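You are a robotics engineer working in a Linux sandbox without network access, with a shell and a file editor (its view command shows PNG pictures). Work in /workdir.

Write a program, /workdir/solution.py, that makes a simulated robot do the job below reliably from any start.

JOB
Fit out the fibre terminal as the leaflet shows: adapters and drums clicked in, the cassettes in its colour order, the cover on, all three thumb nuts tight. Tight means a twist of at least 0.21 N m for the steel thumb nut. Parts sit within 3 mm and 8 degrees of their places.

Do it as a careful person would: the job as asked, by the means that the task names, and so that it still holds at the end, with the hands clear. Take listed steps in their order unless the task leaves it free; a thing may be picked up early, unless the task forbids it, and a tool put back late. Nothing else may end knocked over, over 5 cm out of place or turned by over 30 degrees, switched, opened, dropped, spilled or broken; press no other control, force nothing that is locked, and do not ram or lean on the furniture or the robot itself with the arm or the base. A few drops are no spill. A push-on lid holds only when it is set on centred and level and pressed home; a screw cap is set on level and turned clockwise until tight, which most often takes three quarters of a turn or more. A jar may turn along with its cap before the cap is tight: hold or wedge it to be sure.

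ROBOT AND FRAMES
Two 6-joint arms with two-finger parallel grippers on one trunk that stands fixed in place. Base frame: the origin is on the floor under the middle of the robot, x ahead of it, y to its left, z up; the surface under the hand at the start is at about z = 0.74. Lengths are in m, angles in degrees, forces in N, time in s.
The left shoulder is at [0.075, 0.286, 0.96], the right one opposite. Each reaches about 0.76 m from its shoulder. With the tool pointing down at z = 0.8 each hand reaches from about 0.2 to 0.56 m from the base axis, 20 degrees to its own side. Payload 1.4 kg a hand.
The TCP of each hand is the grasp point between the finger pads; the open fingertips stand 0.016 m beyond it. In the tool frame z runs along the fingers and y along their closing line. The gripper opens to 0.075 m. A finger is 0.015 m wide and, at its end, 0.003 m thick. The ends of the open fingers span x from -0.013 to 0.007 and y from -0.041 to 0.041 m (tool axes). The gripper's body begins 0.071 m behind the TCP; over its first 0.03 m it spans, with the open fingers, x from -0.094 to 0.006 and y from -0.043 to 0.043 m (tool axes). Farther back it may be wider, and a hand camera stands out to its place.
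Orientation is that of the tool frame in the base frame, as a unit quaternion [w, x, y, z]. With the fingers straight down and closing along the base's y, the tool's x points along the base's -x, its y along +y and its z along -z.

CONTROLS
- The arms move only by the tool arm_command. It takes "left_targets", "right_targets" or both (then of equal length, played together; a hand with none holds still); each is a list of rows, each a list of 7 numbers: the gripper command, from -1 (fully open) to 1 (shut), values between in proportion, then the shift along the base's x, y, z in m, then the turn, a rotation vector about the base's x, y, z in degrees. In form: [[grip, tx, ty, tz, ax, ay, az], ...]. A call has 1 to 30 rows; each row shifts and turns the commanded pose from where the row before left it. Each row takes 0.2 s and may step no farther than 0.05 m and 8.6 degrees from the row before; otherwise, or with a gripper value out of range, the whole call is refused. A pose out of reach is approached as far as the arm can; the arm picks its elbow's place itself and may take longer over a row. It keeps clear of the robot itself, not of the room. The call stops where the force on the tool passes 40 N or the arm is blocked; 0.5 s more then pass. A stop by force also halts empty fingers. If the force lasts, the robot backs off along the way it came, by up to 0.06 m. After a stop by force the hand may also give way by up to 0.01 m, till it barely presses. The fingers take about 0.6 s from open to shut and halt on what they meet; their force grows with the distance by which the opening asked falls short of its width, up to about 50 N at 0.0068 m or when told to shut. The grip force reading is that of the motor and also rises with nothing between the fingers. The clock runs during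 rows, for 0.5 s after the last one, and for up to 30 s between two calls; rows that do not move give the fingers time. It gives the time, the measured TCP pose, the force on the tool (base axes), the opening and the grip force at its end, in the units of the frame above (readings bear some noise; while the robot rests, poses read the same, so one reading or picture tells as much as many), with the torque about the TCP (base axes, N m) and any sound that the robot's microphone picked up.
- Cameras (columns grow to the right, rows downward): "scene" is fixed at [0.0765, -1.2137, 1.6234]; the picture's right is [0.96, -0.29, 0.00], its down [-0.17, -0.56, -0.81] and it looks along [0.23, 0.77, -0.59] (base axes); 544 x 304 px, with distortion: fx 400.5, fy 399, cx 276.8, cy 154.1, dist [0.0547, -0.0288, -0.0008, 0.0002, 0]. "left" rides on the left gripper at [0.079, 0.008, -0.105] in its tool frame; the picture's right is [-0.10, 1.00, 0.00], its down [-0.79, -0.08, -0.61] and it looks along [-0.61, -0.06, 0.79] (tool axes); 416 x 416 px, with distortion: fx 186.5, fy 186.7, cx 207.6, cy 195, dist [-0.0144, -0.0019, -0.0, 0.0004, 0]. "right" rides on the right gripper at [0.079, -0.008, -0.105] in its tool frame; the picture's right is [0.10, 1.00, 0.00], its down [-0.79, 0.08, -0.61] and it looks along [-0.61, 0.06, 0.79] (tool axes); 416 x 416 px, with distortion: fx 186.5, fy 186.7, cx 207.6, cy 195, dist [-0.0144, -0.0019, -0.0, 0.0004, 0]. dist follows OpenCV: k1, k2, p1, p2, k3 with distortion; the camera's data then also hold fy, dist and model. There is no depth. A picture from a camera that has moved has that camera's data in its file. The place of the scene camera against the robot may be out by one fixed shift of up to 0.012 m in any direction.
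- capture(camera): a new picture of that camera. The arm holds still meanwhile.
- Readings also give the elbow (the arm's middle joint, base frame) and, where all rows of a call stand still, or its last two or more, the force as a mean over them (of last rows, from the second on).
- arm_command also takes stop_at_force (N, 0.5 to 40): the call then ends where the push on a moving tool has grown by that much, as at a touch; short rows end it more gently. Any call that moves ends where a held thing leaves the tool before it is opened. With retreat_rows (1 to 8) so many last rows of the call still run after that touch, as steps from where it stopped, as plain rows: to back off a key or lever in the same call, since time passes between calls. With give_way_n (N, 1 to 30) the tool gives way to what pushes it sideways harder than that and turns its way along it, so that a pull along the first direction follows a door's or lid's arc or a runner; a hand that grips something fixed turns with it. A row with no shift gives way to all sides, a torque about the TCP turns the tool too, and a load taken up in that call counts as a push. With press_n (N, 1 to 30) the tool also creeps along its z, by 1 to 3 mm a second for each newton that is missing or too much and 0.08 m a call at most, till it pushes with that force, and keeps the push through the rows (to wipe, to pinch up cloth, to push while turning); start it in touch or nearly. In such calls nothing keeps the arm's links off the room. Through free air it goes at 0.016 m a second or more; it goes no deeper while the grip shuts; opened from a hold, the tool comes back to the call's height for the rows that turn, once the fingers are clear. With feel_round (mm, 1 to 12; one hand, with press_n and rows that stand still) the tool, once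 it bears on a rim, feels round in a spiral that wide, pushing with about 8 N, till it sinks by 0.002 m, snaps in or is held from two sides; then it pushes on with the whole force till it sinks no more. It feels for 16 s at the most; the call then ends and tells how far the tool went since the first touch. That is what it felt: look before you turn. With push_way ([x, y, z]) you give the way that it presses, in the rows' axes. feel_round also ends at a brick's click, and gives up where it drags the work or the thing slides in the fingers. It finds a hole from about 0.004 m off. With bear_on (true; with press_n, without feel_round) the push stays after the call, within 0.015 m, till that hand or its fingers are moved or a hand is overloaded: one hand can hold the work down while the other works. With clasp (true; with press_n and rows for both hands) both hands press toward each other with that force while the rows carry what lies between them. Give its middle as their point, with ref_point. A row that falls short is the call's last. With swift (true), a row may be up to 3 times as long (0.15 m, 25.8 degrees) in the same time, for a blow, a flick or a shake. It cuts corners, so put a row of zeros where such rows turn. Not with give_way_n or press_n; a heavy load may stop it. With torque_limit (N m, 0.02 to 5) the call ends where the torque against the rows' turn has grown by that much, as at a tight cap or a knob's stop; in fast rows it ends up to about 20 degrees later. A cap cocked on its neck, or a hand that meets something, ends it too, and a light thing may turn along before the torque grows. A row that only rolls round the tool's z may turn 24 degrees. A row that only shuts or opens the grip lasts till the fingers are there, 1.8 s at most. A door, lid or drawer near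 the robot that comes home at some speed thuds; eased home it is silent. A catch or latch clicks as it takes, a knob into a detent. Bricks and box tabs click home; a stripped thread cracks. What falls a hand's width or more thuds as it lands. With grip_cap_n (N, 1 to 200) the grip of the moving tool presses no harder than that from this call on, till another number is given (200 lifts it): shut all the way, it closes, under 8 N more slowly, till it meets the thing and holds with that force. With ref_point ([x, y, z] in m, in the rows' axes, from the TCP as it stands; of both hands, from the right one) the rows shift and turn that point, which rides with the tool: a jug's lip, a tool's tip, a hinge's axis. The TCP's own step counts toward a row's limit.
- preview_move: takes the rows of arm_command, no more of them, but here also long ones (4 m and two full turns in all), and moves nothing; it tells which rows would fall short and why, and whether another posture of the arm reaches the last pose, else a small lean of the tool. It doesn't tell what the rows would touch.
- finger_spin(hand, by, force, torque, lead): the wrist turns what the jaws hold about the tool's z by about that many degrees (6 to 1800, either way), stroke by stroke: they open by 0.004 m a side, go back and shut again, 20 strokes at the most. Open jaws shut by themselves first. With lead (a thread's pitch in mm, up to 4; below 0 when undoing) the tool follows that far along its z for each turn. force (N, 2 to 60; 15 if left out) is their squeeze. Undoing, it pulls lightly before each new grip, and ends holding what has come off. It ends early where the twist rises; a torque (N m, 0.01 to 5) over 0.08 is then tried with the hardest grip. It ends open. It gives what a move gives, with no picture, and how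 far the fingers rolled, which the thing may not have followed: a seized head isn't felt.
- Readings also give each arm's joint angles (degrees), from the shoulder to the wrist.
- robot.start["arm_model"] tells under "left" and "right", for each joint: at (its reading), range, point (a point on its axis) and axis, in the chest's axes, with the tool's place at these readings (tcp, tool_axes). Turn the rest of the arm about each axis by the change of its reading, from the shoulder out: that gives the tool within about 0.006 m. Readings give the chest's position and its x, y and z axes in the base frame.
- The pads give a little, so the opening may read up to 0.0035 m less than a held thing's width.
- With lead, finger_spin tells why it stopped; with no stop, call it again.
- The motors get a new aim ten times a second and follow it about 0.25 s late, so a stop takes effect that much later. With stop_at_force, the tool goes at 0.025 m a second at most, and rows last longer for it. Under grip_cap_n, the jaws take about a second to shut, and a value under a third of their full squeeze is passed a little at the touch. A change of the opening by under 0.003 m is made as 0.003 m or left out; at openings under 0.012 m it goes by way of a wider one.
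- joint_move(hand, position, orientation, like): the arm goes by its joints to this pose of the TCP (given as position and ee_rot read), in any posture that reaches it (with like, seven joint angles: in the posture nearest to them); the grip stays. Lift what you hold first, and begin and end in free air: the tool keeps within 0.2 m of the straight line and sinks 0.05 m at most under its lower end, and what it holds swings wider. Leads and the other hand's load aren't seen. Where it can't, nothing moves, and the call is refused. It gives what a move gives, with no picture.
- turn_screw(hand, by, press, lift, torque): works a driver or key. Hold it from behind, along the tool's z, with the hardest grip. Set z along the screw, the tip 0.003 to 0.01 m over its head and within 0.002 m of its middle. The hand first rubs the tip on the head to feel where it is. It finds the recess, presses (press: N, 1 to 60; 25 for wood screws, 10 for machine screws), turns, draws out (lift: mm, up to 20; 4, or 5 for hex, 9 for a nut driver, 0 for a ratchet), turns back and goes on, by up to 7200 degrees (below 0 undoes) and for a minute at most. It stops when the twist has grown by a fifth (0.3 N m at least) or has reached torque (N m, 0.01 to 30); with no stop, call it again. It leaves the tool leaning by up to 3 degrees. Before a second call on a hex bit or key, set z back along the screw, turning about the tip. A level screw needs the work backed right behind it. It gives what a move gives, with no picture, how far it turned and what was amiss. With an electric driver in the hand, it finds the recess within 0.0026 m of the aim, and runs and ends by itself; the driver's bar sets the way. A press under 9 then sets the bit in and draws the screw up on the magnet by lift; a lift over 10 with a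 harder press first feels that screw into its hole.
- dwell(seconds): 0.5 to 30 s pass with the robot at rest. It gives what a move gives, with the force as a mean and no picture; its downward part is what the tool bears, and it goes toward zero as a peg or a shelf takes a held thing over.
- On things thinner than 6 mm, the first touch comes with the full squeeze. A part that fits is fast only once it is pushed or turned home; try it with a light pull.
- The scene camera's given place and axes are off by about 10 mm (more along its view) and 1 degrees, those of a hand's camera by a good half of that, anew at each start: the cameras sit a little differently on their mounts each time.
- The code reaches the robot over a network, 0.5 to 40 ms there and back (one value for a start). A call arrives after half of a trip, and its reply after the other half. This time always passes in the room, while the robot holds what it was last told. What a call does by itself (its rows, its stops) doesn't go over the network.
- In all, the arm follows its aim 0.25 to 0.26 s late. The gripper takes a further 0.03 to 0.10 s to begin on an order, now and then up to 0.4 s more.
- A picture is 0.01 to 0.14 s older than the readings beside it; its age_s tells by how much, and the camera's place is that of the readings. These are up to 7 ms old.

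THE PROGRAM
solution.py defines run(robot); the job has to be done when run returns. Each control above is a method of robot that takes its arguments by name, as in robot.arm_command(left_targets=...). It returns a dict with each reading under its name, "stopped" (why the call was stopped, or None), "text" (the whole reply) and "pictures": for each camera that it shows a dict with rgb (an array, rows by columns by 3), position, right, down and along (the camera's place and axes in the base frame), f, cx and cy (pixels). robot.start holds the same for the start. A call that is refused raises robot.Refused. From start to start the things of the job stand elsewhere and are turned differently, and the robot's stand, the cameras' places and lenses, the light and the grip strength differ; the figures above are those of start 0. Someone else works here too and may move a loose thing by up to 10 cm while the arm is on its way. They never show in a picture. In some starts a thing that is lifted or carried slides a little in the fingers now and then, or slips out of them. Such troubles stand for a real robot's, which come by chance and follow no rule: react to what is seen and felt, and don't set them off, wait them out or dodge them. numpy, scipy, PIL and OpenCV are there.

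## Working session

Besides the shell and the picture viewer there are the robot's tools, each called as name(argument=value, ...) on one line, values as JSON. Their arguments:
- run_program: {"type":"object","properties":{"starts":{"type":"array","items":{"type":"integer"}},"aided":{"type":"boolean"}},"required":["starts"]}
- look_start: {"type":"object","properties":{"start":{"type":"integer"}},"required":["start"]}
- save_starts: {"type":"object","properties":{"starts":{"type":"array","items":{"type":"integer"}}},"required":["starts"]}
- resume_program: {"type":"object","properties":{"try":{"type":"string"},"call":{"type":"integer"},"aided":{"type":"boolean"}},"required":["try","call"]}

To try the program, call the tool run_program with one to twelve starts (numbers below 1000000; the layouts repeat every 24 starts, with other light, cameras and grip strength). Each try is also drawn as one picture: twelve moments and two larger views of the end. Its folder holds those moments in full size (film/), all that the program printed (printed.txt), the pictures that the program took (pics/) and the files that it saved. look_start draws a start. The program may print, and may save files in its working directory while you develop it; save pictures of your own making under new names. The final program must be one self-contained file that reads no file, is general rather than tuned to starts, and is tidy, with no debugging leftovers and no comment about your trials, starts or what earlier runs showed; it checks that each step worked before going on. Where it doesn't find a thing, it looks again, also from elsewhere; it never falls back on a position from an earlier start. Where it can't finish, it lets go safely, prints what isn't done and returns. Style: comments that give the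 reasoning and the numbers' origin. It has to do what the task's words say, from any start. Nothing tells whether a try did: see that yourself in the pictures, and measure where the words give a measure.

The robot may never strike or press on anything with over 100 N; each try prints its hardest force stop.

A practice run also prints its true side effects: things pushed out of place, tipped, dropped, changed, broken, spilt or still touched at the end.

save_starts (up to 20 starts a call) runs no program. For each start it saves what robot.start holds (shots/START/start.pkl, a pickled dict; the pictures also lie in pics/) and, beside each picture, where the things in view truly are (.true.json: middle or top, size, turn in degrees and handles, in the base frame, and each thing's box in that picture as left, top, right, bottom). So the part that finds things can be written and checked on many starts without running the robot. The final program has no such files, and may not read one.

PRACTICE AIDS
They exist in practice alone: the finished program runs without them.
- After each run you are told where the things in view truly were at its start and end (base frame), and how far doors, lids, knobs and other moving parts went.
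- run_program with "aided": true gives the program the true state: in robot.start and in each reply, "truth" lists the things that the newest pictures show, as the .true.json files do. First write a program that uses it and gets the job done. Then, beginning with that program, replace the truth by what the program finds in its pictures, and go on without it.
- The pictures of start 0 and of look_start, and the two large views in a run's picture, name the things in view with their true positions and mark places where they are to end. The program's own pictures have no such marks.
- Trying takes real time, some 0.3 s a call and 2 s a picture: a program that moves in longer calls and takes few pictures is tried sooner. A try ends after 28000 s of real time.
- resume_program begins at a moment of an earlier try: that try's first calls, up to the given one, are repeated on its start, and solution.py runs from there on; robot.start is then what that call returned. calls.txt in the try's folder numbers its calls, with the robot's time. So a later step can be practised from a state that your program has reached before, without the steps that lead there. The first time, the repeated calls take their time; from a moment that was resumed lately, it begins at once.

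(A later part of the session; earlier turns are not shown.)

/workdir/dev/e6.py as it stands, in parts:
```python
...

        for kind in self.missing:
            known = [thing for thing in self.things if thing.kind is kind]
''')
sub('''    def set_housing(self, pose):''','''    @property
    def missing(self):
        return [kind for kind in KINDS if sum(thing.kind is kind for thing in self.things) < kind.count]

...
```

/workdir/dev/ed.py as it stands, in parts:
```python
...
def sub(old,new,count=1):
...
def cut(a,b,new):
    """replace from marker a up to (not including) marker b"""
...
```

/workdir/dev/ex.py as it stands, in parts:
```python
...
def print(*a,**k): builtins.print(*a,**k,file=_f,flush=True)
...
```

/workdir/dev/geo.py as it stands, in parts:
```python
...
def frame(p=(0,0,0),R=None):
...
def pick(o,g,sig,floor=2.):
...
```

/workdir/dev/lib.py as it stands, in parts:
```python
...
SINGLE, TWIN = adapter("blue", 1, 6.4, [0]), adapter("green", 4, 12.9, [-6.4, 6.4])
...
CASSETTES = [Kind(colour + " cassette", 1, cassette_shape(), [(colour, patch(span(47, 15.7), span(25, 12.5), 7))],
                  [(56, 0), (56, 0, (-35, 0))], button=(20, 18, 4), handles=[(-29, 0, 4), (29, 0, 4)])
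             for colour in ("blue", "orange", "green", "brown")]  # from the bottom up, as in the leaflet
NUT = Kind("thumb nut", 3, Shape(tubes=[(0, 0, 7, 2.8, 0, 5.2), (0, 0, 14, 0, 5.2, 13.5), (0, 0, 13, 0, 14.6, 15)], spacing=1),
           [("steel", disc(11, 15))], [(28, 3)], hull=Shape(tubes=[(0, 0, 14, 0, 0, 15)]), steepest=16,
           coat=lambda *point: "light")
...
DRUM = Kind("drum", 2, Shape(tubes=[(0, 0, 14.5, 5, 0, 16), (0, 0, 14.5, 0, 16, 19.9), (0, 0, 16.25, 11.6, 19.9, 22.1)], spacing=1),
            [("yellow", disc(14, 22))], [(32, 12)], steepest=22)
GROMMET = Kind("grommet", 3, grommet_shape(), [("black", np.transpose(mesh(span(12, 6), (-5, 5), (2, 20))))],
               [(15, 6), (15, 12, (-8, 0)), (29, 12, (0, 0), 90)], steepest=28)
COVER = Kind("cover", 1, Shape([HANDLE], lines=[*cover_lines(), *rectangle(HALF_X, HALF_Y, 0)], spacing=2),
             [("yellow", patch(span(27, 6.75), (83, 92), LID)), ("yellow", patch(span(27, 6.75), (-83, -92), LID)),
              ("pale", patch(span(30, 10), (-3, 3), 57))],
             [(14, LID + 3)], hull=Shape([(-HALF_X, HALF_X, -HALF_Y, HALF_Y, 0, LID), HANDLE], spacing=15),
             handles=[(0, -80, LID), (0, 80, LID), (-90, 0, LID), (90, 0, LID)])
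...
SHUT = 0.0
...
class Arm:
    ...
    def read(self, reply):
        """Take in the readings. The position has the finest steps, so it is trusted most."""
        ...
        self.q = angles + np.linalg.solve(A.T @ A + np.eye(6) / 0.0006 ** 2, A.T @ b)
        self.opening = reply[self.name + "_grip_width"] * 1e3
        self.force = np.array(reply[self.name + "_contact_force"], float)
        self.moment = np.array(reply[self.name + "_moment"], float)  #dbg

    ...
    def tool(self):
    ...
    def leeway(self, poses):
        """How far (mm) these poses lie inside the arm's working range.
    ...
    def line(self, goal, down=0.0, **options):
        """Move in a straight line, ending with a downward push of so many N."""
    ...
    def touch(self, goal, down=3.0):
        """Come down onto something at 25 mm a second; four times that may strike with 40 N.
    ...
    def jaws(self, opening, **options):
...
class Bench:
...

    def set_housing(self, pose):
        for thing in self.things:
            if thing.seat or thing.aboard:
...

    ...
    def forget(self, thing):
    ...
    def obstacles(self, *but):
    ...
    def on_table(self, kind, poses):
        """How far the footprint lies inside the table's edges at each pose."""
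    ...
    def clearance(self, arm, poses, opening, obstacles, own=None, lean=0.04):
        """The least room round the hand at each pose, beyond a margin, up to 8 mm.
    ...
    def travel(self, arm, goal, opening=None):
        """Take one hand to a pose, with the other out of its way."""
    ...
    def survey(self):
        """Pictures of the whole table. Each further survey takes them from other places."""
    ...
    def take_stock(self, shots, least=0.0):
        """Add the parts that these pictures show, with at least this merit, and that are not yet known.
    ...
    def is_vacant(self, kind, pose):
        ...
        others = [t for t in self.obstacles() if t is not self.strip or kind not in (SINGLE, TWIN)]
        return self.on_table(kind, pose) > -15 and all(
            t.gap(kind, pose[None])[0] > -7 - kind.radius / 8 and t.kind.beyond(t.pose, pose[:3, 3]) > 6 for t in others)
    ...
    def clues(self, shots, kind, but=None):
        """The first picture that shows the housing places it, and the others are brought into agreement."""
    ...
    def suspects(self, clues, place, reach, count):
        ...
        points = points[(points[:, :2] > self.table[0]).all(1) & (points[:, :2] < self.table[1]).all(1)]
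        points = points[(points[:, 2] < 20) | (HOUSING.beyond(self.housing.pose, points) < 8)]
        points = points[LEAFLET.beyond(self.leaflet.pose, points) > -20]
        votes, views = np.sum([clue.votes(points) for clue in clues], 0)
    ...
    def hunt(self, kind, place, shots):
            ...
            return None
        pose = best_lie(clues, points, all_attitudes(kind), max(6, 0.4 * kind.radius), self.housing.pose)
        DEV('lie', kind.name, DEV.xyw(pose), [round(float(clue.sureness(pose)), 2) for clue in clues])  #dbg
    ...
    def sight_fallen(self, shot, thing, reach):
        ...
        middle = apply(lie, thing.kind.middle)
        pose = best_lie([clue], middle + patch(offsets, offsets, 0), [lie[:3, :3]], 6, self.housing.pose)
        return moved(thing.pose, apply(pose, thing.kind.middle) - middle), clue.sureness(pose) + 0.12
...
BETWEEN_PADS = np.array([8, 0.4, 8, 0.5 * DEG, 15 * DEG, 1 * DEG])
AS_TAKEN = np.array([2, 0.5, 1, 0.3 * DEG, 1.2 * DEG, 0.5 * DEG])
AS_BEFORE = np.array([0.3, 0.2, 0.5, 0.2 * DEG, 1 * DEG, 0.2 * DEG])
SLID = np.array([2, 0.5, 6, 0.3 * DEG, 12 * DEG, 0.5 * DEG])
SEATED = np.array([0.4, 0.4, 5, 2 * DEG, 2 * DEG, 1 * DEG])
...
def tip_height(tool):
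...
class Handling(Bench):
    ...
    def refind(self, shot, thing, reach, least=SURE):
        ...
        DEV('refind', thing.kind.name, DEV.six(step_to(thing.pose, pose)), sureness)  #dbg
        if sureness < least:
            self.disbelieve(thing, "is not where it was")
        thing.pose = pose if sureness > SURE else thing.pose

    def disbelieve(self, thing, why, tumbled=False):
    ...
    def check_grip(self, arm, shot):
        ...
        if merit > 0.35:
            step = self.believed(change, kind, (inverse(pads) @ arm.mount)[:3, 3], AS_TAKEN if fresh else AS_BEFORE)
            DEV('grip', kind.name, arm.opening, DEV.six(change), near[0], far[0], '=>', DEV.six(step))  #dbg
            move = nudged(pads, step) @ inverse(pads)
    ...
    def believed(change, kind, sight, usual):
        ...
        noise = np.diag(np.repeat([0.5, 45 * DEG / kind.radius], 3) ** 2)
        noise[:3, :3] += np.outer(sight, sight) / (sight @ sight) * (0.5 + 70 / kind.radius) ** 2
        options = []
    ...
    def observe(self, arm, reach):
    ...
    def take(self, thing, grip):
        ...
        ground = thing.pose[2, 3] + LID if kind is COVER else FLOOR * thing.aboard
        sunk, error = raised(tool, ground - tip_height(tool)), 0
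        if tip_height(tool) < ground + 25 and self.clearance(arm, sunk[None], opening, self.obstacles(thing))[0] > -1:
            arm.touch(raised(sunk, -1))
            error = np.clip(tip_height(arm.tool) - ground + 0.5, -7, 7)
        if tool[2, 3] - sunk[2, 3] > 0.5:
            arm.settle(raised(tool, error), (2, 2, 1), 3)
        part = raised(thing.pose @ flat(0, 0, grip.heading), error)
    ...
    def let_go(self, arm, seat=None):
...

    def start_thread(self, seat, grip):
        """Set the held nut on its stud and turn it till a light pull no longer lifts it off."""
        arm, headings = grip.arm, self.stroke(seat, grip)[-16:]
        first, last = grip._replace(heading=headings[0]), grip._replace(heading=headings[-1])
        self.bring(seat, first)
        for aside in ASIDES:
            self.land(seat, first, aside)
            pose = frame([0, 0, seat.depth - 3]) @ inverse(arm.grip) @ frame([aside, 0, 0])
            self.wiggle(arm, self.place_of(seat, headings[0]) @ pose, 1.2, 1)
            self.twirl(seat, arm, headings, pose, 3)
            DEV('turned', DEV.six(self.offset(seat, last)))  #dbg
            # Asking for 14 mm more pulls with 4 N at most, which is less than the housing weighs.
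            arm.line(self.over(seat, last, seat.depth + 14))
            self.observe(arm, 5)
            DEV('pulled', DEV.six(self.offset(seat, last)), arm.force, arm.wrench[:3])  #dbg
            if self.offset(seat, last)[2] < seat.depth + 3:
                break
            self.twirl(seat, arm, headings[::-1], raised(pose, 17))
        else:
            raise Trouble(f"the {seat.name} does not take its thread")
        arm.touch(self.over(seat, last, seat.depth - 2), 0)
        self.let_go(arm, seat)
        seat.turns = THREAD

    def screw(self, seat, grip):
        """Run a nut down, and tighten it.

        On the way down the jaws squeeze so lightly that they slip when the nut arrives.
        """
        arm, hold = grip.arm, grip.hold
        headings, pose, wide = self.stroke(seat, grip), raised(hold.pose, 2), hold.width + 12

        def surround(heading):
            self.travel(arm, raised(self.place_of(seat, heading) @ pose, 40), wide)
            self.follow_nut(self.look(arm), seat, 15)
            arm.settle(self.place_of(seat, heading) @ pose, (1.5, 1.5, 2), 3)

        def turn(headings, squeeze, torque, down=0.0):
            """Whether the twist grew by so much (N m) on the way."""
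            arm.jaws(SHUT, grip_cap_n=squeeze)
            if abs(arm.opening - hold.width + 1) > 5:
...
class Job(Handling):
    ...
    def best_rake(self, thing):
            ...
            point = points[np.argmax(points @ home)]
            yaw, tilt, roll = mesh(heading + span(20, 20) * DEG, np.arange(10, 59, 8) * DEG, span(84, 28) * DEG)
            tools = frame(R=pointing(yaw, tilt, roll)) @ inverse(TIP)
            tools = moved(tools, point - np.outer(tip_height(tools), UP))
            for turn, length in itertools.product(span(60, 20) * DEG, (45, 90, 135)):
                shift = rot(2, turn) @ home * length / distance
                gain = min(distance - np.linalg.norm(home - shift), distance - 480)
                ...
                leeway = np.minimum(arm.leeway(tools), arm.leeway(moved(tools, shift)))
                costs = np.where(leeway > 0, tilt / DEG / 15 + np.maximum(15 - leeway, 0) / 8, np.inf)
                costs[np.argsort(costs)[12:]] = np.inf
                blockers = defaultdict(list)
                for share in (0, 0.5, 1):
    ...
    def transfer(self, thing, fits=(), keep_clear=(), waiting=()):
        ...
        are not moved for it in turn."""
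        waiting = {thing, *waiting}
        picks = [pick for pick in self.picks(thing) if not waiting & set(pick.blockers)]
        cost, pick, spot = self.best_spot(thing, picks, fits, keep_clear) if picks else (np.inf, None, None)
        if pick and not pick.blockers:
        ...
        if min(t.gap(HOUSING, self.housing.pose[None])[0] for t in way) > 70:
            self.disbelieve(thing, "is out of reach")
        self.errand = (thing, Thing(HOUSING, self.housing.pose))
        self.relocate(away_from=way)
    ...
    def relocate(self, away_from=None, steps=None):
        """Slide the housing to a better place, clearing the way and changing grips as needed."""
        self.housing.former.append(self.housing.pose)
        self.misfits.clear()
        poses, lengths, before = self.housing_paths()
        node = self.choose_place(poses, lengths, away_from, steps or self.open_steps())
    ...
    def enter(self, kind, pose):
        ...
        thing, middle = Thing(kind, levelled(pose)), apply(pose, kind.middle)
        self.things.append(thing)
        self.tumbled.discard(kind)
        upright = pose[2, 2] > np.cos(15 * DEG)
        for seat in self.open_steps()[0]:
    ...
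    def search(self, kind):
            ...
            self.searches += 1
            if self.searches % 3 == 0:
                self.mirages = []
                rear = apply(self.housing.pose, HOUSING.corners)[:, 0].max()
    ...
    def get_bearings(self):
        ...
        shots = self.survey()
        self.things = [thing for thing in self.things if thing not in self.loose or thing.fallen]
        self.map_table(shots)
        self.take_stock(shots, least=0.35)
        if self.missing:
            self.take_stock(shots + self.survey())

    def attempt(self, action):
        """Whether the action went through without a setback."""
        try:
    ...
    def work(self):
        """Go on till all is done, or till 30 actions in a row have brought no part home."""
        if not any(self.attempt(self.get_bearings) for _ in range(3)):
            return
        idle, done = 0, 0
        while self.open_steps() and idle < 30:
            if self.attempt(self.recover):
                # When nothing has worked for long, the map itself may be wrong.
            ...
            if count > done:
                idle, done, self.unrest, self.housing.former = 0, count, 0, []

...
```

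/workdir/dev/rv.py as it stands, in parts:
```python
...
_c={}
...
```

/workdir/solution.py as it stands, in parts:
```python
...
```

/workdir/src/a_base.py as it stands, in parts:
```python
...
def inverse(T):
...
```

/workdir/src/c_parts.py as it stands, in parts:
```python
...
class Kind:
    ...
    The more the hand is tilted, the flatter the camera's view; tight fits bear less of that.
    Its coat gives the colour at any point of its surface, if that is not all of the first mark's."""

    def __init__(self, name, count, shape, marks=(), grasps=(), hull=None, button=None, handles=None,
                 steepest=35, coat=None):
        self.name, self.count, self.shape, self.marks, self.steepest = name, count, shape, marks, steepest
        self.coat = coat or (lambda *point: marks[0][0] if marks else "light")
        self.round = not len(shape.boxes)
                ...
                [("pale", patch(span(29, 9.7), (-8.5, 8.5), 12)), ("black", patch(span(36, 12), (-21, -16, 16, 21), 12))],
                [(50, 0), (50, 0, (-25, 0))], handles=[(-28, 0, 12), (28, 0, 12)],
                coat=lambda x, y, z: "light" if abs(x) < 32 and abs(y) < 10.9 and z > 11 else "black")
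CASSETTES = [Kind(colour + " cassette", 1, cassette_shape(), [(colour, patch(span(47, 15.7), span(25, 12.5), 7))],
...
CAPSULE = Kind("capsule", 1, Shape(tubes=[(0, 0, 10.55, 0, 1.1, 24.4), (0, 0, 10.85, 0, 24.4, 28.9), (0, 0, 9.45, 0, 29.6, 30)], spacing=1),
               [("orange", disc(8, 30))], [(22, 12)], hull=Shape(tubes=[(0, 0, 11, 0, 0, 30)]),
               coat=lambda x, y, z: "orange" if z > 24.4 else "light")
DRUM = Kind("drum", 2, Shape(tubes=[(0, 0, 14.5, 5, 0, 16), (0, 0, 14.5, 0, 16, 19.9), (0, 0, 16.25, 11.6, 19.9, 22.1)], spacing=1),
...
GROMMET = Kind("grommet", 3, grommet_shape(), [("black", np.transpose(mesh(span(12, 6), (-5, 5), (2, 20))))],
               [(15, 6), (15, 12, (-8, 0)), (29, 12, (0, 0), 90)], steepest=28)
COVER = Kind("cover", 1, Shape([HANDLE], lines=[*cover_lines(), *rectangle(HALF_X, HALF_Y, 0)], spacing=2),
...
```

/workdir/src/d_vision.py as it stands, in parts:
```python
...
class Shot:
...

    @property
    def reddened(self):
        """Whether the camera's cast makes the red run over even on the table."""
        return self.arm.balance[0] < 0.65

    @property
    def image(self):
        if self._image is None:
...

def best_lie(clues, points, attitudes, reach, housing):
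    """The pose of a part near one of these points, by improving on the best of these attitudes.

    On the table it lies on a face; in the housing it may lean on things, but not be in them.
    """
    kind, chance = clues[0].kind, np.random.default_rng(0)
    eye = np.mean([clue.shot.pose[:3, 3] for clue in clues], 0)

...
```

```bash
cd /workdir; cp -r src /tmp/src_ctx16; grep -n "aboard" src/*.py | cut -c1-170; cat dev/x8.py; cat dev/sc.py; cat dev/mock.py | head -70; head -5 runs/030_start378/calls.txt
```

```text
src/d_vision.py:459:    def aboard(middle):
src/d_vision.py:464:        rise = np.clip(lowest, *((FLOOR, 70) if aboard(middle) else (0, 4))) - lowest
src/d_vision.py:471:        askew = min(np.arccos(min(np.abs(faces).max(), 1)) / DEG, 15) * (0.002 if aboard(middle) else 0.008)
src/f_bench.py:25:        self.aboard = False  # whether it has fallen into the housing
src/f_bench.py:61:        return [thing for thing in self.things if not (thing.seat or thing.held or thing.aboard)]
src/f_bench.py:69:            if thing.seat or thing.aboard:
src/f_bench.py:104:        if own and not own.aboard:
src/f_bench.py:107:        margin = (-1.5 if own and own.aboard else 1.5) + lean * np.linalg.norm(points - TIP[:3, 3], axis=1)
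src/g_hands.py:169:        ground = thing.pose[2, 3] + LID if kind is COVER else FLOOR * thing.aboard
src/g_hands.py:214:        arm.thing, arm.hold, arm.seen, thing.held, thing.aboard = thing, hold.release, None, True, False
src/h_plan.py:41:    floor = FLOOR * thing.aboard - thing.pose[2, 3]
src/h_plan.py:254:        if thing.aboard:  # the housing is brought to where a capsule could be fitted at that place
src/h_plan.py:389:                inside = [t for t in self.obstacles() if t.seat or t.aboard or t is self.housing]
src/h_plan.py:458:        thing.aboard = bool(HOUSING.beyond(self.housing.pose, middle) < 0)
src/h_plan.py:459:        if thing.aboard or not upright:
# recovery experiment: let a part go on purpose, then let the job's own code fetch it
from lib import *; import lib,os
N=int(os.getcwd().split('start')[-1].split('/')[0]) if 'start' in os.getcwd() else 0
rng=np.random.default_rng(N)
CAP=520 if N<288 else 900
def drop(job,kind,seats):
    opts=[(p.cost,t,p) for t in job.loose if t.kind is kind for p in job.picks(t) if not p.blockers and p.hold.tilt<=28 and not p.hold.rough]
    seat=rng.choice([s for s in seats if s.kind is kind and not s.thing]); mode=rng.choice(['carry','above','far'],p=[.4,.25,.35]); best=None
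    if not opts: return
    for k in range(30 if mode!='carry' else 0):
        near=mode!='far' and k<1
        off=rng.normal(0,1.5,2) if near else rng.uniform(-90,90,2)*[1,.7]-seat.pose[:2,3]*.8
        z=max(OVER_POSTS,seat.pose[2,3]+seat.depth+22) if near else CROSSING
        for c,t,p in sorted(opts,key=lambda o:o[0]):
            P=job.housing.pose@flat(*(seat.pose[:2,3]+off),0 if near else rng.uniform(0,6.3),z)@p.hold.poses; l=p.arm.leeway(P)
            if l.max()>8: best=t,p,P[l.argmax()]@inverse(p.hold.pose); break
        if best: break
    if not best:
        c,t,p=min(opts,key=lambda o:o[0]); mode='carry'; near=False; arm=p.arm; job.take(t,p); arm.line(raised(arm.goal,rng.uniform(10,75)))
    else:
        t,p,P=best; arm=p.arm; job.take(t,p); job.travel(arm,raised(P@inverse(arm.grip),30)); arm.line(P@inverse(arm.grip))
    DEV('DROP',kind.name,'|',mode if near or mode=='carry' else 'far','|',*arm.load[:3,3])
    w=p.hold.width; arm.jaws(min(w+25,75)); arm.line(raised(arm.goal,20)); arm.jaws(SHUT)
    return seat
def mend(job,kind):
    job.find_lost()
    for t in job.things:
        if t.fallen: return job.transfer(t)
    for s in job.open_steps()[0]:
        if s.thing: return job.secure(s)
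    if sum(t.kind is kind for t in job.things)<job.want: job.search(kind)
def hook(job):
    seats=sum(job.steps,[]); steps=job.steps
    def w():
        job.get_bearings(); todo=list(rng.permutation([TWIN,TWIN,SINGLE,NUT,NUT,CAPSULE,DRUM,DRUM,GROMMET,GROMMET,SPLITTER,CASSETTES[0]]))
        for kind in todo:
            if DEV.clock>CAP-110: break
            job.want=sum(t.kind is kind for t in job.things); got=[]
            job.attempt(job.recover); job.attempt(lambda: got.append(drop(job,kind,seats)))
            if not got or not got[0]: continue
            job.steps=[st for st in steps if got[0] in st]+[steps[-1]]; job.unrest=0; t0=DEV.clock
            for i in range(12):
                if job.attempt(job.recover):
                    ok=not job.lost and sum(t.kind is kind for t in job.things)>=job.want and not any(t.fallen or (t.seat and not t.seat.fast) for t in job.things)
                    if ok or DEV.clock>CAP+100 or DEV.clock>t0+330: break
                    job.attempt(lambda: mend(job,kind))
            DEV('RESULT',kind.name,ok,i,round(DEV.clock-t0))
            if not ok:
                job.lost=None; job.tumbled.clear()
                for t in job.things:
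                    if t.fallen: return
    job.work=w
def run(robot):
    DEV.hook=hook; lib.print=lambda *a: None
    lib.run(robot)
"job with the scene that was logged with a picture"
from rv import *; import mock,io
KK={**KINDS,'leaflet':LEAFLET,'trunk':TRUNK}
def load(run,i,cls=None):
    M=meta(run)[0]; sc=M[i]['scene']; j=(cls or mock.Mock)(mock.Rb); j.acts=[]; j.worst=(0,'',0); j.housing.pose=sc['H']; j.table=sc['table']
    j.fixtures=[Thing(KK[n],T) for n,T in sc['fixtures']]
    j.strip=next((t for t in j.fixtures if t.kind is STRIP),None); j.leaflet=next((t for t in j.fixtures if t.kind is LEAFLET),None); seats={s.name:s for s in sum(j.steps,[])}
    for n,T,seat,held in sc['things']:
        t=Thing(KK[n],T); t.held=held; j.things.append(t)
        if seat: j.assign(seats[seat],t); seats[seat].fast=True
    for a in j.arms:
        m=next((m for m in M[i::-1] if m['arm']==a.name),None); a.offsets=m['offsets']; a.lean=np.zeros(3); a.bracket=m['mount']; a.balance=m.get('balance',np.ones(3)); a.table_colour=m['table']; a.q=m['q']
    return j
def jshot(j,run,i):
    s=shot(run,i); s.clutter=[(t.kind.hull if t.kind is COVER else t.kind.shape,t.pose) for t in j.obstacles()]; return s
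from lib import *; import traceback,lib,pickle,sys,time,io,glob
ST={}
for f in ("stock_96.pkl","stock_1.pkl"): ST.update({k%24:v for k,v in pickle.load(open(f,"rb")).items()})
K={k.name:k for k in KINDS}
class Rb: Refused=KeyError; start=pickle.load(open('/workdir/shots/0/start.pkl','rb'))
class Mock(Job):
    def get_bearings(s): pass
    def search(s,k): raise Trouble("search "+k.name)
    def survey(s): return []
    def map_table(s,_): pass
    def take_stock(s,_): pass
    def lose(s,t,why,tumbled=0): raise Trouble(t.kind.name+why)
    def find_lost(s): pass
    def park(s,a): pass
    def take(s,t,g): g.arm.thing=t; g.arm.hold=g.hold; t.held=True; s.note('')
    def note(s,x): s.acts.append(x) if x else 0
    def put(s,arm,pose): t=arm.thing; t.held=False; arm.thing=None; t.pose=pose; s.note('s:'+t.kind.name[:2]+t.kind.name.split()[-1][:3])
    def fit(s,seat,g): t=g.arm.thing; t.held=False; g.arm.thing=None; t.seat=seat; seat.thing=t; seat.fast=True; s.set_housing(s.housing.pose); s.worst=max(s.worst,(round(float(g.cost),1),seat.name,g.hold.tilt))
    def start_thread(s,seat,g): s.fit(seat,g)
    def rake(s,t,arm,tool,shift): t.pose=s.trail(t,apply(tool,TIP[:3,3]),shift)[-1]; s.note('r:'+t.kind.name[:2]+t.kind.name.split()[-1][:3])
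    def slide(s,g,path): s.note(f'H{apart(path[0],path[-1]):.0f}/{wrapped(yaw_of(path[-1])-yaw_of(path[0]))/DEG:.0f}'); s.set_housing(path[-1])
def setup(st):
    d=ST[st]; j=Mock(Rb); j.acts=[]; j.worst=(0,'',0); j.housing.pose=d['H']; j.table=d['table']; j.strip=Thing(STRIP,d['strip']); j.leaflet=Thing(LEAFLET,d['leaflet']); j.fixtures+=[j.strip,j.leaflet]
    j.things=[Thing(K[n],p) for n,p in d['things']]
    EXTRA={14:[('cover',flat(540,-425,-100*DEG))],22:[('cover',flat(530,-480,-88*DEG))],18:[('cover',flat(520,-500,0))],2:[('thumb nut',flat(715,-20))],23:[('capsule',flat(470,-400))]}
    for n,p in EXTRA.get(st,[]):
        if sum(t.kind is K[n] for t in j.things)<K[n].count: j.things.append(Thing(K[n],p))
    return j
if __name__=='__main__':
    v='v' in sys.argv
    for st in [int(a) for a in sys.argv[1:] if a.isdigit()]:
        j=setup(st); DEV.f=None if v else io.StringIO(); t=time.time(); msgs=[]; lib.print=lambda *a: msgs.append(str(a[-1])); DEV.crash=lambda: (print(traceback.format_exc()),sys.exit())
        for a in j.arms: a.offsets[3]=DEG*(6*('o' in sys.argv)-5*('n' in sys.argv))
        j.work()
        print(st,f'{time.time()-t:.0f}s',' '.join(j.acts)[:260],j.worst,[s.name for s in sum(j.open_steps(),[])][:1],set(msgs) or '',flush=True)
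1 2.4 s arm_command
2 5.0 s arm_command
3 6.0 s dwell
4 6.0 s capture
5 12.3 s arm_command
```

```bash
cd /workdir; grep -h -A0 -E "pulled|landed" runs/030_start383/log.txt | tail -8 | cut -c1-160; python - <<'E'
import re,glob
# longest gap between PLAN fit successes per run (approx by INSPECT lines)
for f in sorted(glob.glob('/workdir/runs/0[23][04-6]_*/log.txt')):
    if '020' in f: continue
    L=open(f).read()
    seen={}
    for m in re.finditer(r'\[(\d+)s[^\]]*\] INSPECT ([a-z 0-9]+?) \[',L): seen[m.group(2)]=int(m.group(1))
    t=sorted(seen.values())
    if len(t)>1: print(f.split('/')[3][-3:],len(t),max(b-a for a,b in zip(t,t[1:])),t[-1],end=' | ')
E
```

```text
--
[1478s c940 p177] landed [-1.6  0.   7.2  0.3  0.6 -0.1] depth 7.5
--
[1487s c945 p178] pulled [ 0.3 -1.  20.8 -0.1  0.3  0.5] [-3.   0.1 -1.2] [ 57.6 -20.4  11.7]
--
[1507s c962 p179] landed [ 0.1 -0.   6.8 -0.  -0.2 -0.2] depth 7.5
--
[1516s c967 p180] pulled [-0.9 -6.   8.9 -0.9  0.6  0.1] [ 4.9 -1.9 -0.2] [ 95.  -34.5  18.7]
301 20 465 2887 | 302 20 412 2405 | 303 20 637 3015 | 304 20 431 2620 | 305 20 528 3091 | 306 20 382 2357 | 307 20 375 2423 | 308 20 573 2760 | 310 13 298 1463 | 312 4 52 401 | 313 10 168 944 | 314 20 398 2774 | 315 20 366 2460 | 316 20 520 3115 | 317 17 363 1805 | 318 8 125 786 | 319 17 435 2318 | 320 20 392 2358 | 321 20 423 2791 | 322 20 352 2325 | 323 20 455 2512 | 324 20 397 2722 | 325 20 573 3166 | 329 20 471 2840 | 333 20 451 2817 | 334 20 455 2603 | 335 16 373 1980 | 336 20 385 2300 | 337 20 374 2894 | 338 17 344 2006 | 341 20 438 2684 | 342 19 367 2480 | 343 20 456 3603 | 348 19 571 2532 | 362 20 569 2586 | 363 20 419 2490 | 364 20 412 2328 | 366 13 315 1518 | 369 17 678 2254 | 370 20 367 2463 | 372 20 392 2679 | 374 20 559 2806 | 378 20 626 2517 | 379 20 627 2471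 | 380 20 494 2371 | 383 11 608 1704 | 
```

```bash
cd /workdir/dev; cat > /tmp/e.py <<'E'
from ed import *
# A: trust pictures more
sub("AS_TAKEN = np.array([2, 0.5, 1, 0.3 * DEG","AS_TAKEN = np.array([3, 0.5, 1.5, 0.3 * DEG")
sub("SLID = np.array([2, 0.5, 6,","SLID = np.array([5, 0.5, 6,")
sub("""            step = self.believed(change, kind, (inverse(pads) @ arm.mount)[:3, 3], AS_TAKEN if fresh else AS_BEFORE)
""","""            sight = (inverse(pads) @ arm.mount)[:3, 3]
            if fresh:  # a part that looks smaller than it is seems too far off, and all seem 0.8 mm too high
                change[:3] += sight * kind.shrink / kind.radius + [0, 0, 0.8]
            step = self.believed(change, kind, sight, AS_TAKEN if fresh else AS_BEFORE)
""")
sub("(0.5 + 70 / kind.radius) ** 2","(0.5 + 15 / kind.radius) ** 2")
sub("""    Its coat gives the colour at any point of its surface, if that is not all of the first mark's.\"\"\"""",
"""    Its coat gives the colour at any point of its surface, if that is not all of the first mark's.
    Between the dark fingers, its outline shows so much (mm) smaller as its shrink tells.\"\"\"""")
sub("""                 steepest=35, coat=None):
        self.name, self.count, self.shape, self.marks, self.steepest = name, count, shape, marks, steepest
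""","""                 steepest=35, coat=None, shrink=0.0):
        self.name, self.count, self.shape, self.marks = name, count, shape, marks
        self.steepest, self.shrink = steepest, shrink
""")
sub("""handles=[(-28, 0, 12), (28, 0, 12)],
""","""handles=[(-28, 0, 12), (28, 0, 12)], shrink=0.3,
""")
sub("""hull=Shape(tubes=[(0, 0, 11, 0, 0, 30)]),
""","""hull=Shape(tubes=[(0, 0, 11, 0, 0, 30)]), shrink=-0.15,
""")
sub("(29, 12, (0, 0), 90)], steepest=28)","(29, 12, (0, 0), 90)], steepest=28, shrink=0.3)")
# B: thread
cut("    def start_thread(self, seat, grip):","    def screw(self, seat, grip):",'''    def start_thread(self, seat, grip):
        """Set the held nut on its stud and turn it till a light pull no longer lifts it off.

        A miss tends to cock the nut in the fingers, so after three it is better taken anew.
        """
        arm, headings = grip.arm, self.stroke(seat, grip)
        headings = headings[np.sort(np.argsort(abs(headings - grip.heading))[:16])]
        first, last = grip._replace(heading=headings[0]), grip._replace(heading=headings[-1])
        self.bring(seat, first)
        for aside in ASIDES[1:4]:
            self.land(seat, first, aside)
            pose = frame([0, 0, seat.depth - 3]) @ inverse(arm.grip) @ frame([aside, 0, 0])
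            for force, sense in ((1.2, 1), (2.2, -1), (3, 1)):
                self.wiggle(arm, self.place_of(seat, headings[0]) @ pose, force, sense)
                DEV('wiggled', DEV.six(self.offset(seat, first)))  #dbg
                if self.offset(seat, first)[2] < seat.depth - 1.5:  # the stud's tip goes 2 mm into the hole
                    break
            self.twirl(seat, arm, headings, pose, 3)
            DEV('turned', DEV.six(self.offset(seat, last)))  #dbg
            if self.threaded(seat, last):
                break
            self.twirl(seat, arm, headings[::-1], raised(pose, 17))
        else:
            raise Trouble(f"the {seat.name} does not take its thread")
        arm.touch(self.over(seat, last, seat.depth - 2), 0)
        self.let_go(arm, seat)
        seat.turns = THREAD

    def threaded(self, seat, grip):
        """Whether the held nut stays down under a pull.

        Asking for 14 mm more pulls with 3 to 7 N, which the housing's weight withstands. At full
        stretch, friction alone may keep the hand down, so more is asked for till the force shows.
        """
        for more in (14, 20, 26):
            grip.arm.line(self.over(seat, grip, seat.depth + more))
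            self.observe(grip.arm, 5)
            DEV('pulled', DEV.six(self.offset(seat, grip)), grip.arm.force, grip.arm.wrench[:3])  #dbg
            if self.offset(seat, grip)[2] > seat.depth + 4:
                return False
            if grip.arm.force[2] < -2.5:
                break
        return True

''')
# C: rake
sub("""            yaw, tilt, roll = mesh(heading + span(20, 20) * DEG, np.arange(10, 59, 8) * DEG, span(84, 28) * DEG)
            tools = frame(R=pointing(yaw, tilt, roll)) @ inverse(TIP)
            tools = moved(tools, point - np.outer(tip_height(tools), UP))
            for turn, length in itertools.product(span(60, 20) * DEG, (45, 90, 135)):
""","""            # A small part tips least if the fingers come over its far edge, and draw it straight.
            yaw, tilt, roll, over = mesh(heading + span(20, 20) * DEG, np.arange(10, 67, 8) * DEG,
                                         span(84, 28) * DEG, (0, 0.5, 1) if kind.small else [0])
            tools = frame(R=pointing(yaw, tilt, roll)) @ inverse(TIP)
            tools = moved(tools, point - np.outer(over, home / distance * kind.half.min()) - np.outer(tip_height(tools), UP))
            awkward = tilt / DEG / 15 + 3 * kind.small * (1 - over)
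            for turn, length in itertools.product(span(20 if kind.small else 60, 20) * DEG, (45, 90, 135)):
""")
sub("costs = np.where(leeway > 0, tilt / DEG / 15 + np.maximum(15 - leeway, 0) / 8, np.inf)\n                costs[np.argsort(costs)[12:]] = np.inf\n",
    "costs = np.where(leeway > 0, awkward + np.maximum(15 - leeway, 0) / 8, np.inf)\n                costs[np.argsort(costs)[24:]] = np.inf\n")
# D: proven things
sub("""        if sureness < least:
            self.disbelieve(thing, "is not where it was")
        thing.pose = pose if sureness > SURE else thing.pose
""","""        agrees = thing.proven and sureness > 0.42 and apart(pose, thing.pose) < 10
        if sureness < least and not agrees:
            self.disbelieve(thing, "is not where it was")
        thing.pose = pose if sureness > SURE or agrees else thing.pose
""")
sub("""        self.aboard = False  # whether it has fallen into the housing

""","""        self.base = None  # what it has fallen onto, if not the table: the housing or the loose cover
        self.proven = False  # whether close pictures from three sides have shown it

    @property
    def ground(self):
        return 0.0 if not self.base else LID if self.base.kind is COVER else FLOOR

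""")
sub("""        self.things.append(thing)
        self.tumbled.discard(kind)
""","""        thing.proven = True
        self.things.append(thing)
        self.tumbled.discard(kind)
""")
# on the cover
sub("if not (thing.seat or thing.held or thing.aboard)]","if not (thing.seat or thing.held or thing.base)]")
sub("            if thing.seat or thing.aboard:\n","            if thing.seat or thing.base is self.housing:\n")
sub("if own and not own.aboard:","if own and not own.base:")
sub("(-1.5 if own and own.aboard else 1.5)","(-1.5 if own and own.base else 1.5)")
sub("if kind is COVER else FLOOR * thing.aboard","if kind is COVER else thing.ground")
sub("thing.held, thing.aboard = thing, hold.release, None, True, False","thing.held, thing.base = thing, hold.release, None, True, None")
sub("floor = FLOOR * thing.aboard - thing.pose[2, 3]","floor = thing.ground - thing.pose[2, 3]")
sub("if t.seat or t.aboard or t is self.housing]","if t.seat or self.housing in (t, t.base)]")
sub("""        thing.aboard = bool(HOUSING.beyond(self.housing.pose, middle) < 0)
        if thing.aboard or not upright:
""","""        thing.base = next((base for base in self.bases if base.kind.beyond(base.pose, middle) < 0), None)
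        if thing.base or not upright:
""")
sub("""        if thing.aboard:  # the housing is brought to where a capsule could be fitted at that place
            thing.former.append(thing.pose)
            if len(thing.former) > 2:
                self.disbelieve(thing, "cannot be got hold of")
""","""        if thing.base:  # the housing is brought to where a capsule could be fitted at that place
            thing.former.append(thing.pose)
            if len(thing.former) > 2:
                self.disbelieve(thing, "cannot be got hold of")
            if thing.base is not self.housing:  # it comes along with the cover, and is sought anew
                self.forget(thing)
                return self.transfer(thing.base)
""")
sub("""    def set_housing(self, pose):
""","""    @property
    def bases(self):
        \"\"\"What a falling part may come to rest on.\"\"\"
        return [self.housing] + [thing for thing in self.loose if thing.kind is COVER]

    def set_housing(self, pose):
""")
sub("""        points = points[(points[:, 2] < 20) | (HOUSING.beyond(self.housing.pose, points) < 8)]
""","""        low, high = np.transpose(resting_heights(self.bases, points))
        points = points[(points[:, 2] > low) & (points[:, 2] < high + 15)]
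""")
sub("max(6, 0.4 * kind.radius), self.housing.pose)","max(6, 0.4 * kind.radius), self.bases)")
sub("[lie[:3, :3]], 6, self.housing.pose)","[lie[:3, :3]], 6, self.bases)")
sub('''def best_lie(clues, points, attitudes, reach, housing):
    """The pose of a part near one of these points, by improving on the best of these attitudes.

    On the table it lies on a face; in the housing it may lean on things, but not be in them.
    """''','''def resting_heights(bases, points):
    """The least and the greatest height of the underside of a part at each point: it lies on
    the table, on the loose cover, or anywhere in the housing, which is the first of the bases."""
    heights = np.zeros(np.shape(points)[:-1] + (2,)) + (0, 4)
    for cover in bases[1:]:
        heights[COVER.beyond(cover.pose, points) < 0] = LID, LID + 4
    heights[HOUSING.beyond(bases[0].pose, points) < 8] = FLOOR, 70
    return heights


def best_lie(clues, points, attitudes, reach, bases):
    """The pose of a part near one of these points, by improving on the best of these attitudes.

    On the table it lies on a face; in the housing it may lean on things, but not be in them.
    """''')
sub("""    kind, chance = clues[0].kind, np.random.default_rng(0)
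    eye =""","""    kind, chance, housing = clues[0].kind, np.random.default_rng(0), bases[0].pose
    eye =""")
sub("""    def aboard(middle):
        return HOUSING.beyond(housing, middle) < 8

""","")
sub("np.clip(lowest, *((FLOOR, 70) if aboard(middle) else (0, 4)))","np.clip(lowest, *resting_heights(bases, middle))")
sub("""        askew = min(np.arccos(min(np.abs(faces).max(), 1)) / DEG, 15) * (0.002 if aboard(middle) else 0.008)
""","""        askew = min(np.arccos(min(np.abs(faces).max(), 1)) / DEG, 15)
        askew *= 0.002 if HOUSING.beyond(housing, middle) < 8 else 0.008
""")
# E
sub("return self.on_table(kind, pose) > -15 and all(","return self.on_table(kind, pose) > -15 - kind.radius / 4 and all(")
sub("""        self.things = [thing for thing in self.things if thing not in self.loose or thing.fallen]
""","""        standing = [thing for thing in self.loose if not thing.fallen]
        self.things = [thing for thing in self.things if thing not in standing]
""")
sub("""            self.take_stock(shots + self.survey())
""","""            self.take_stock(shots + self.survey())
        # A big part that has not shown this time is still likeliest to be where it was.
        self.things += [thing for thing in standing if not thing.kind.small and thing.kind in self.missing]
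""")
sub("""        After each third search in vain the housing is moved, as it may hide the part.\"\"\"""","""        After each third search in vain the housing is moved, as it may hide a small part.\"\"\"""")
sub("""            if self.searches % 3 == 0:
                self.mirages = []""","""            if self.searches % 3 == 0 and kind.small:
                self.mirages = []""")
sub("""        self.housing.former.append(self.housing.pose)
        self.misfits.clear()
""","""        for kind in self.missing:
            if not kind.small:  # unknown, it might be pushed off the table
                self.search(kind)
        self.housing.former.append(self.housing.pose)
        self.misfits.clear()
""")
# F
sub("""        waiting = {thing, *waiting}
        picks = [pick for pick in self.picks(thing) if not waiting & set(pick.blockers)]
""","""        waiting = [thing, *waiting]
        picks = [pick for pick in self.picks(thing) if not set(waiting) & set(pick.blockers)]
""")
sub("""            self.disbelieve(thing, "is out of reach")
""","""            # A big part is no mirage, but a small one that waits for it may be.
            self.disbelieve(max(waiting, key=lambda t: t.kind.small), "is out of reach")
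""")
# G
sub('''    @property
    def wrench(self):
        """Force (N) and torque (N mm) of the tool, from how far the joints trail their aim."""
        J = forward(self.shoulder, self.q + self.offsets)[1]
        return np.linalg.solve(J.T, STIFFNESS * (self.aim - self.q))

''','''    @property  #dbg
    def wrench(self):  #dbg
        J = forward(self.shoulder, self.q + self.offsets)[1]  #dbg
        return np.linalg.solve(J.T, STIFFNESS * (self.aim - self.q))  #dbg
''')
sub("""        self.opening = reply[self.name + "_grip_width"] * 1e3
""","""        self.opening, self.time = reply[self.name + "_grip_width"] * 1e3, reply["time"]
""")
sub('''        """Go on till all is done, or till 30 actions in a row have brought no part home."""''',
'''        """Go on till all is done, or till 30 actions or 25 minutes have brought no part home.
        One part takes some 2 minutes, and 10 if the housing has to be moved for it."""''')
sub("""        idle, done = 0, 0
        while self.open_steps() and idle < 30:
""","""        idle, done, since = 0, 0, self.time
        while self.open_steps() and idle < 30 and self.time < since + 25 * 60:
""")
sub("idle, done, self.unrest, self.housing.former = 0, count, 0, []","idle, done, since, self.unrest, self.housing.former = 0, count, self.time, 0, []")
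sub("""    @property
    def loose(self):
""","""    @property
    def time(self):
        return max(arm.time for arm in self.arms)

    @property
    def loose(self):
""")
E
PYTHONPATH=.:$PYTHONPATH python /tmp/e.py; ../build; grep -n "aboard" ../src/*.py; python -c "
import pickle; s=pickle.load(open('/workdir/shots/0/start.pkl','rb')); print(s['time'])"; grep -n "fallen into the housing" ../src/*.py
```

```text
0.0
../src/f_bench.py:114:        but to get at one that has fallen into the housing, the fingers may even brush the walls.
```

```bash
cd /workdir/dev; cat > /tmp/e.py <<'E'
from ed import *
sub("""        sunk, error = raised(tool, ground - tip_height(tool)), 0
        if tip_height(tool) < ground + 25 and self.clearance(arm, sunk[None], opening, self.obstacles(thing))[0] > -1:
""","""        gap, error = tip_height(tool) - ground, 0
        sunk = raised(tool, -gap)
        if gap < 3 or (gap < 25 and self.clearance(arm, sunk[None], opening, self.obstacles(thing))[0] > -1):
""")
sub("        if tool[2, 3] - sunk[2, 3] > 0.5:\n","        if gap > 0.6:\n")
sub("""        but to get at one that has fallen into the housing, the fingers may even brush the walls.""","""        but to get at one that has fallen onto something, the fingers may even brush that.""")
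E
PYTHONPATH=.:$PYTHONPATH python /tmp/e.py; ../build; export OMP_NUM_THREADS=1; (timeout 560 python mk.py 030_start366 030_start369 030_start383 030_start362 030_start363 030_start364 > /tmp/m1 2>&1 &) ; timeout 560 python mk.py 030_start370 030_start372 030_start374 030_start378 030_start379 030_start380; sleep 20; cat /tmp/m1
```

```text
370 10 None 16s 12 s:grada s:cacap H43/80 r:orcas s:grcas r:orcas s:brcas H129/-50 s:drdru r:cocov s:thnut s:cocov (6.0, 'right cover nut', 16) [] 
372 12 None 20s 18 H26/0 r:orcas s:grcas r:orcas s:orcas s:blada H80/0 s:blada r:brcas r:brcas H86/90 s:cacap s:drdru s:grgro s:grgro H161/-10 s:cocov s:thnut (5.5, 'brown cassette', 35) [] 
374 14 None 10s 7 s:orcas H62/-10 s:spspl r:brcas s:brcas s:thnut s:thnut (4.9, 'stack nut', 16) [] 
378 18 None 6s 6 s:grada s:grcas r:brcas s:drdru s:thnut s:thnut (5.9, 'orange cassette', 28) [] 
379 19 None 10s 4 s:thnut H48/0 r:orcas s:brcas (3.6, 'orange cassette', 22) [] 
380 20 None 13s 8 s:spspl s:blcas s:orcas s:grcas r:brcas s:brcas H77/20 s:thnut (6.5, 'brown cassette', 35) [] 
366 6 None 17s 18 s:grada H38/90 r:grcas r:grcas s:drdru r:grcas r:brcas H220/-90 r:drdru H203/10 r:drdru s:drdru s:grgro s:grgro r:cocov s:cocov s:thnut s:thnut (5.6, 'orange cassette', 35) [] 
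369 9 None 14s 12 s:thnut s:thnut H100/-60 s:grada r:orcas r:grcas r:orcas r:brcas s:brcas s:drdru H43/50 s:thnut (5.1, 'right cover nut', 16) [] 
383 23 None 21s 35 r:cocov s:grgro s:thnut r:cocov s:grgro r:cocov s:cocov H77/-30 s:grgro H43/-50 r:blcas s:blcas s:blcas r:orcas r:orcas r:orcas s:orcas s:orcas r:grcas s:grcas s:grcas r:brcas s:brcas s:brcas s:grgro  (4.6, 'right cover nut', 16) [] 
362 2 None 13s 13 r:cocov s:cocov s:spspl s:thnut H48/-20 s:grada s:grada r:grcas r:grcas H0/-80 s:drdru s:thnut s:thnut (6.0, 'left cover nut', 16) [] 
363 3 None 13s 5 H38/0 r:orcas r:blcas s:blcas r:brcas (4.9, 'splitter', 35) [] 
364 4 None 16s 7 s:thnut s:thnut H52/0 s:grcas H26/0 r:orcas s:thnut (4.9, 'brown cassette', 35) [] 
```

```bash
cd /workdir/dev; cat > x9.py <<'E'
# smoke: drop on the loose cover; thread a nut
from x8 import *; import x8
def drop(job,kind):
    C=next(t for t in job.loose if t.kind is COVER)
    opts=[(p.cost,t,p) for t in job.loose if t.kind is kind for p in job.picks(t) if not p.blockers and p.hold.tilt<=28 and not p.hold.rough]
    for k in range(30):
        off=rng.uniform(-1,1,2)*[80,65]
        if abs(off[1])<35: continue
        for c,t,p in sorted(opts,key=lambda o:o[0]):
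            P=C.pose@flat(*off,rng.uniform(0,6.3),70)@p.hold.poses; l=p.arm.leeway(P)
            if l.max()>25:
                arm=p.arm; P=P[l.argmax()]@inverse(p.hold.pose); job.take(t,p); job.travel(arm,P@inverse(arm.grip)); DEV('DROP',kind.name,*arm.load[:3,3])
                arm.jaws(min(p.hold.width+25,75)); arm.line(raised(arm.goal,20)); arm.jaws(SHUT); return True
def hook(job):
    def w():
        job.get_bearings()
        if N==362:
            job.steps=[st for st in job.steps if st[0].kind is NUT][:1]+job.steps[-1:]
            for i in range(8):
                if job.steps[0][0].thing or DEV.clock>420: break
                if job.attempt(job.recover): job.attempt(lambda: job.advance(job.steps[0]))
            return
        for kind in [[*CASSETTES,NUT,TWIN,DRUM],[NUT,GROMMET,TWIN,DRUM,*CASSETTES]][N%2]:
            if DEV.clock>330: break
            job.want=sum(t.kind is kind for t in job.things); got=[]
            job.attempt(job.recover); job.attempt(lambda: got.append(drop(job,kind)))
            if not got or not got[0]: continue
            t0=DEV.clock
            for i in range(8):
                if job.attempt(job.recover):
                    ok=not job.lost and sum(t.kind is kind for t in job.things)>=job.want and not any(t.fallen for t in job.things)
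                    if ok or DEV.clock>520: break
                    job.attempt(lambda: mend(job,kind))
            DEV('RESULT',kind.name,ok,i,round(DEV.clock-t0))
            if not ok: return
    job.work=w
def run(robot):
    DEV.hook=hook; lib.print=lambda *a: None
    lib.run(robot)
E
cat > /tmp/t.py <<'E'
from sc import *; import re,rv
for n in (362,363,364,366,369,370,372,374,378,379,380,383):
    run=f'030_start{n}'; L=open(f'/workdir/runs/{run}/log.txt').read(); nxt=int(re.search(r'p(\d+)\] PLAN',L).group(1))+1
    j=load(run,nxt); rv._c.clear(); C=next(t for t in j.things if t.kind is COVER); print(n,DEV.xyw(C.pose)[:3],[t.kind.name.split()[0][:2]+t.kind.name.split()[-1][:3] for t in j.things if t.pose[1,3]*C.pose[1,3]>0 and t.pose[0,3]<560 and t is not C])
E
PYTHONPATH=.:$PYTHONPATH python /tmp/t.py; echo "import sys; sys.path.insert(0,'/workdir/dev'); from x9 import run" > ../solution.py
```

```text
362 [ 579 -285   93] ['cacap', 'grgro', 'grgro', 'grgro', 'thnut', 'thnut']
363 [ 483 -310  -89] ['cacap', 'grgro', 'grgro', 'grgro', 'thnut', 'thnut', 'thnut']
364 [ 575 -358   86] ['cacap', 'grgro', 'grgro', 'grgro', 'thnut', 'thnut', 'thnut']
366 [ 591 -379  -99] ['grada', 'cacap', 'grgro', 'grgro', 'grgro', 'thnut', 'thnut', 'thnut']
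369 [ 573 -376   72] ['cacap', 'grgro', 'grgro', 'grgro', 'thnut', 'thnut', 'thnut']
370 [ 713 -311    0] ['grgro', 'grgro', 'grgro', 'thnut', 'thnut', 'thnut']
372 [ 576 -342   90] ['grada', 'cacap', 'grgro', 'grgro', 'thnut', 'thnut', 'thnut']
374 [ 528 -424 -103] ['grada', 'cacap', 'grgro', 'grgro', 'thnut', 'thnut', 'thnut']
378 [ 493 -482  179] ['grada', 'grada', 'cacap', 'grgro', 'grgro', 'grgro', 'thnut', 'thnut', 'thnut']
379 [ 540 -267  -92] ['cacap', 'grgro', 'grgro', 'grgro', 'thnut', 'thnut', 'thnut']
380 [ 555 -400  -87] ['cacap', 'grgro', 'grgro', 'grgro', 'thnut', 'thnut']
383 [ 643 -178  -87] ['cacap', 'grgro', 'grgro', 'thnut', 'thnut']
```

```bash
cd /workdir/dev; sed -i 's/\[\[\*CASSETTES,NUT,TWIN,DRUM\],\[NUT,GROMMET,TWIN,DRUM,\*CASSETTES\]\]/[[GROMMET,NUT,CAPSULE],[NUT,CAPSULE,GROMMET]]/' x9.py; grep -n "for kind in" x9.py
```

```text
23:        for kind in [[GROMMET,NUT,CAPSULE],[NUT,CAPSULE,GROMMET]][N%2]:
```

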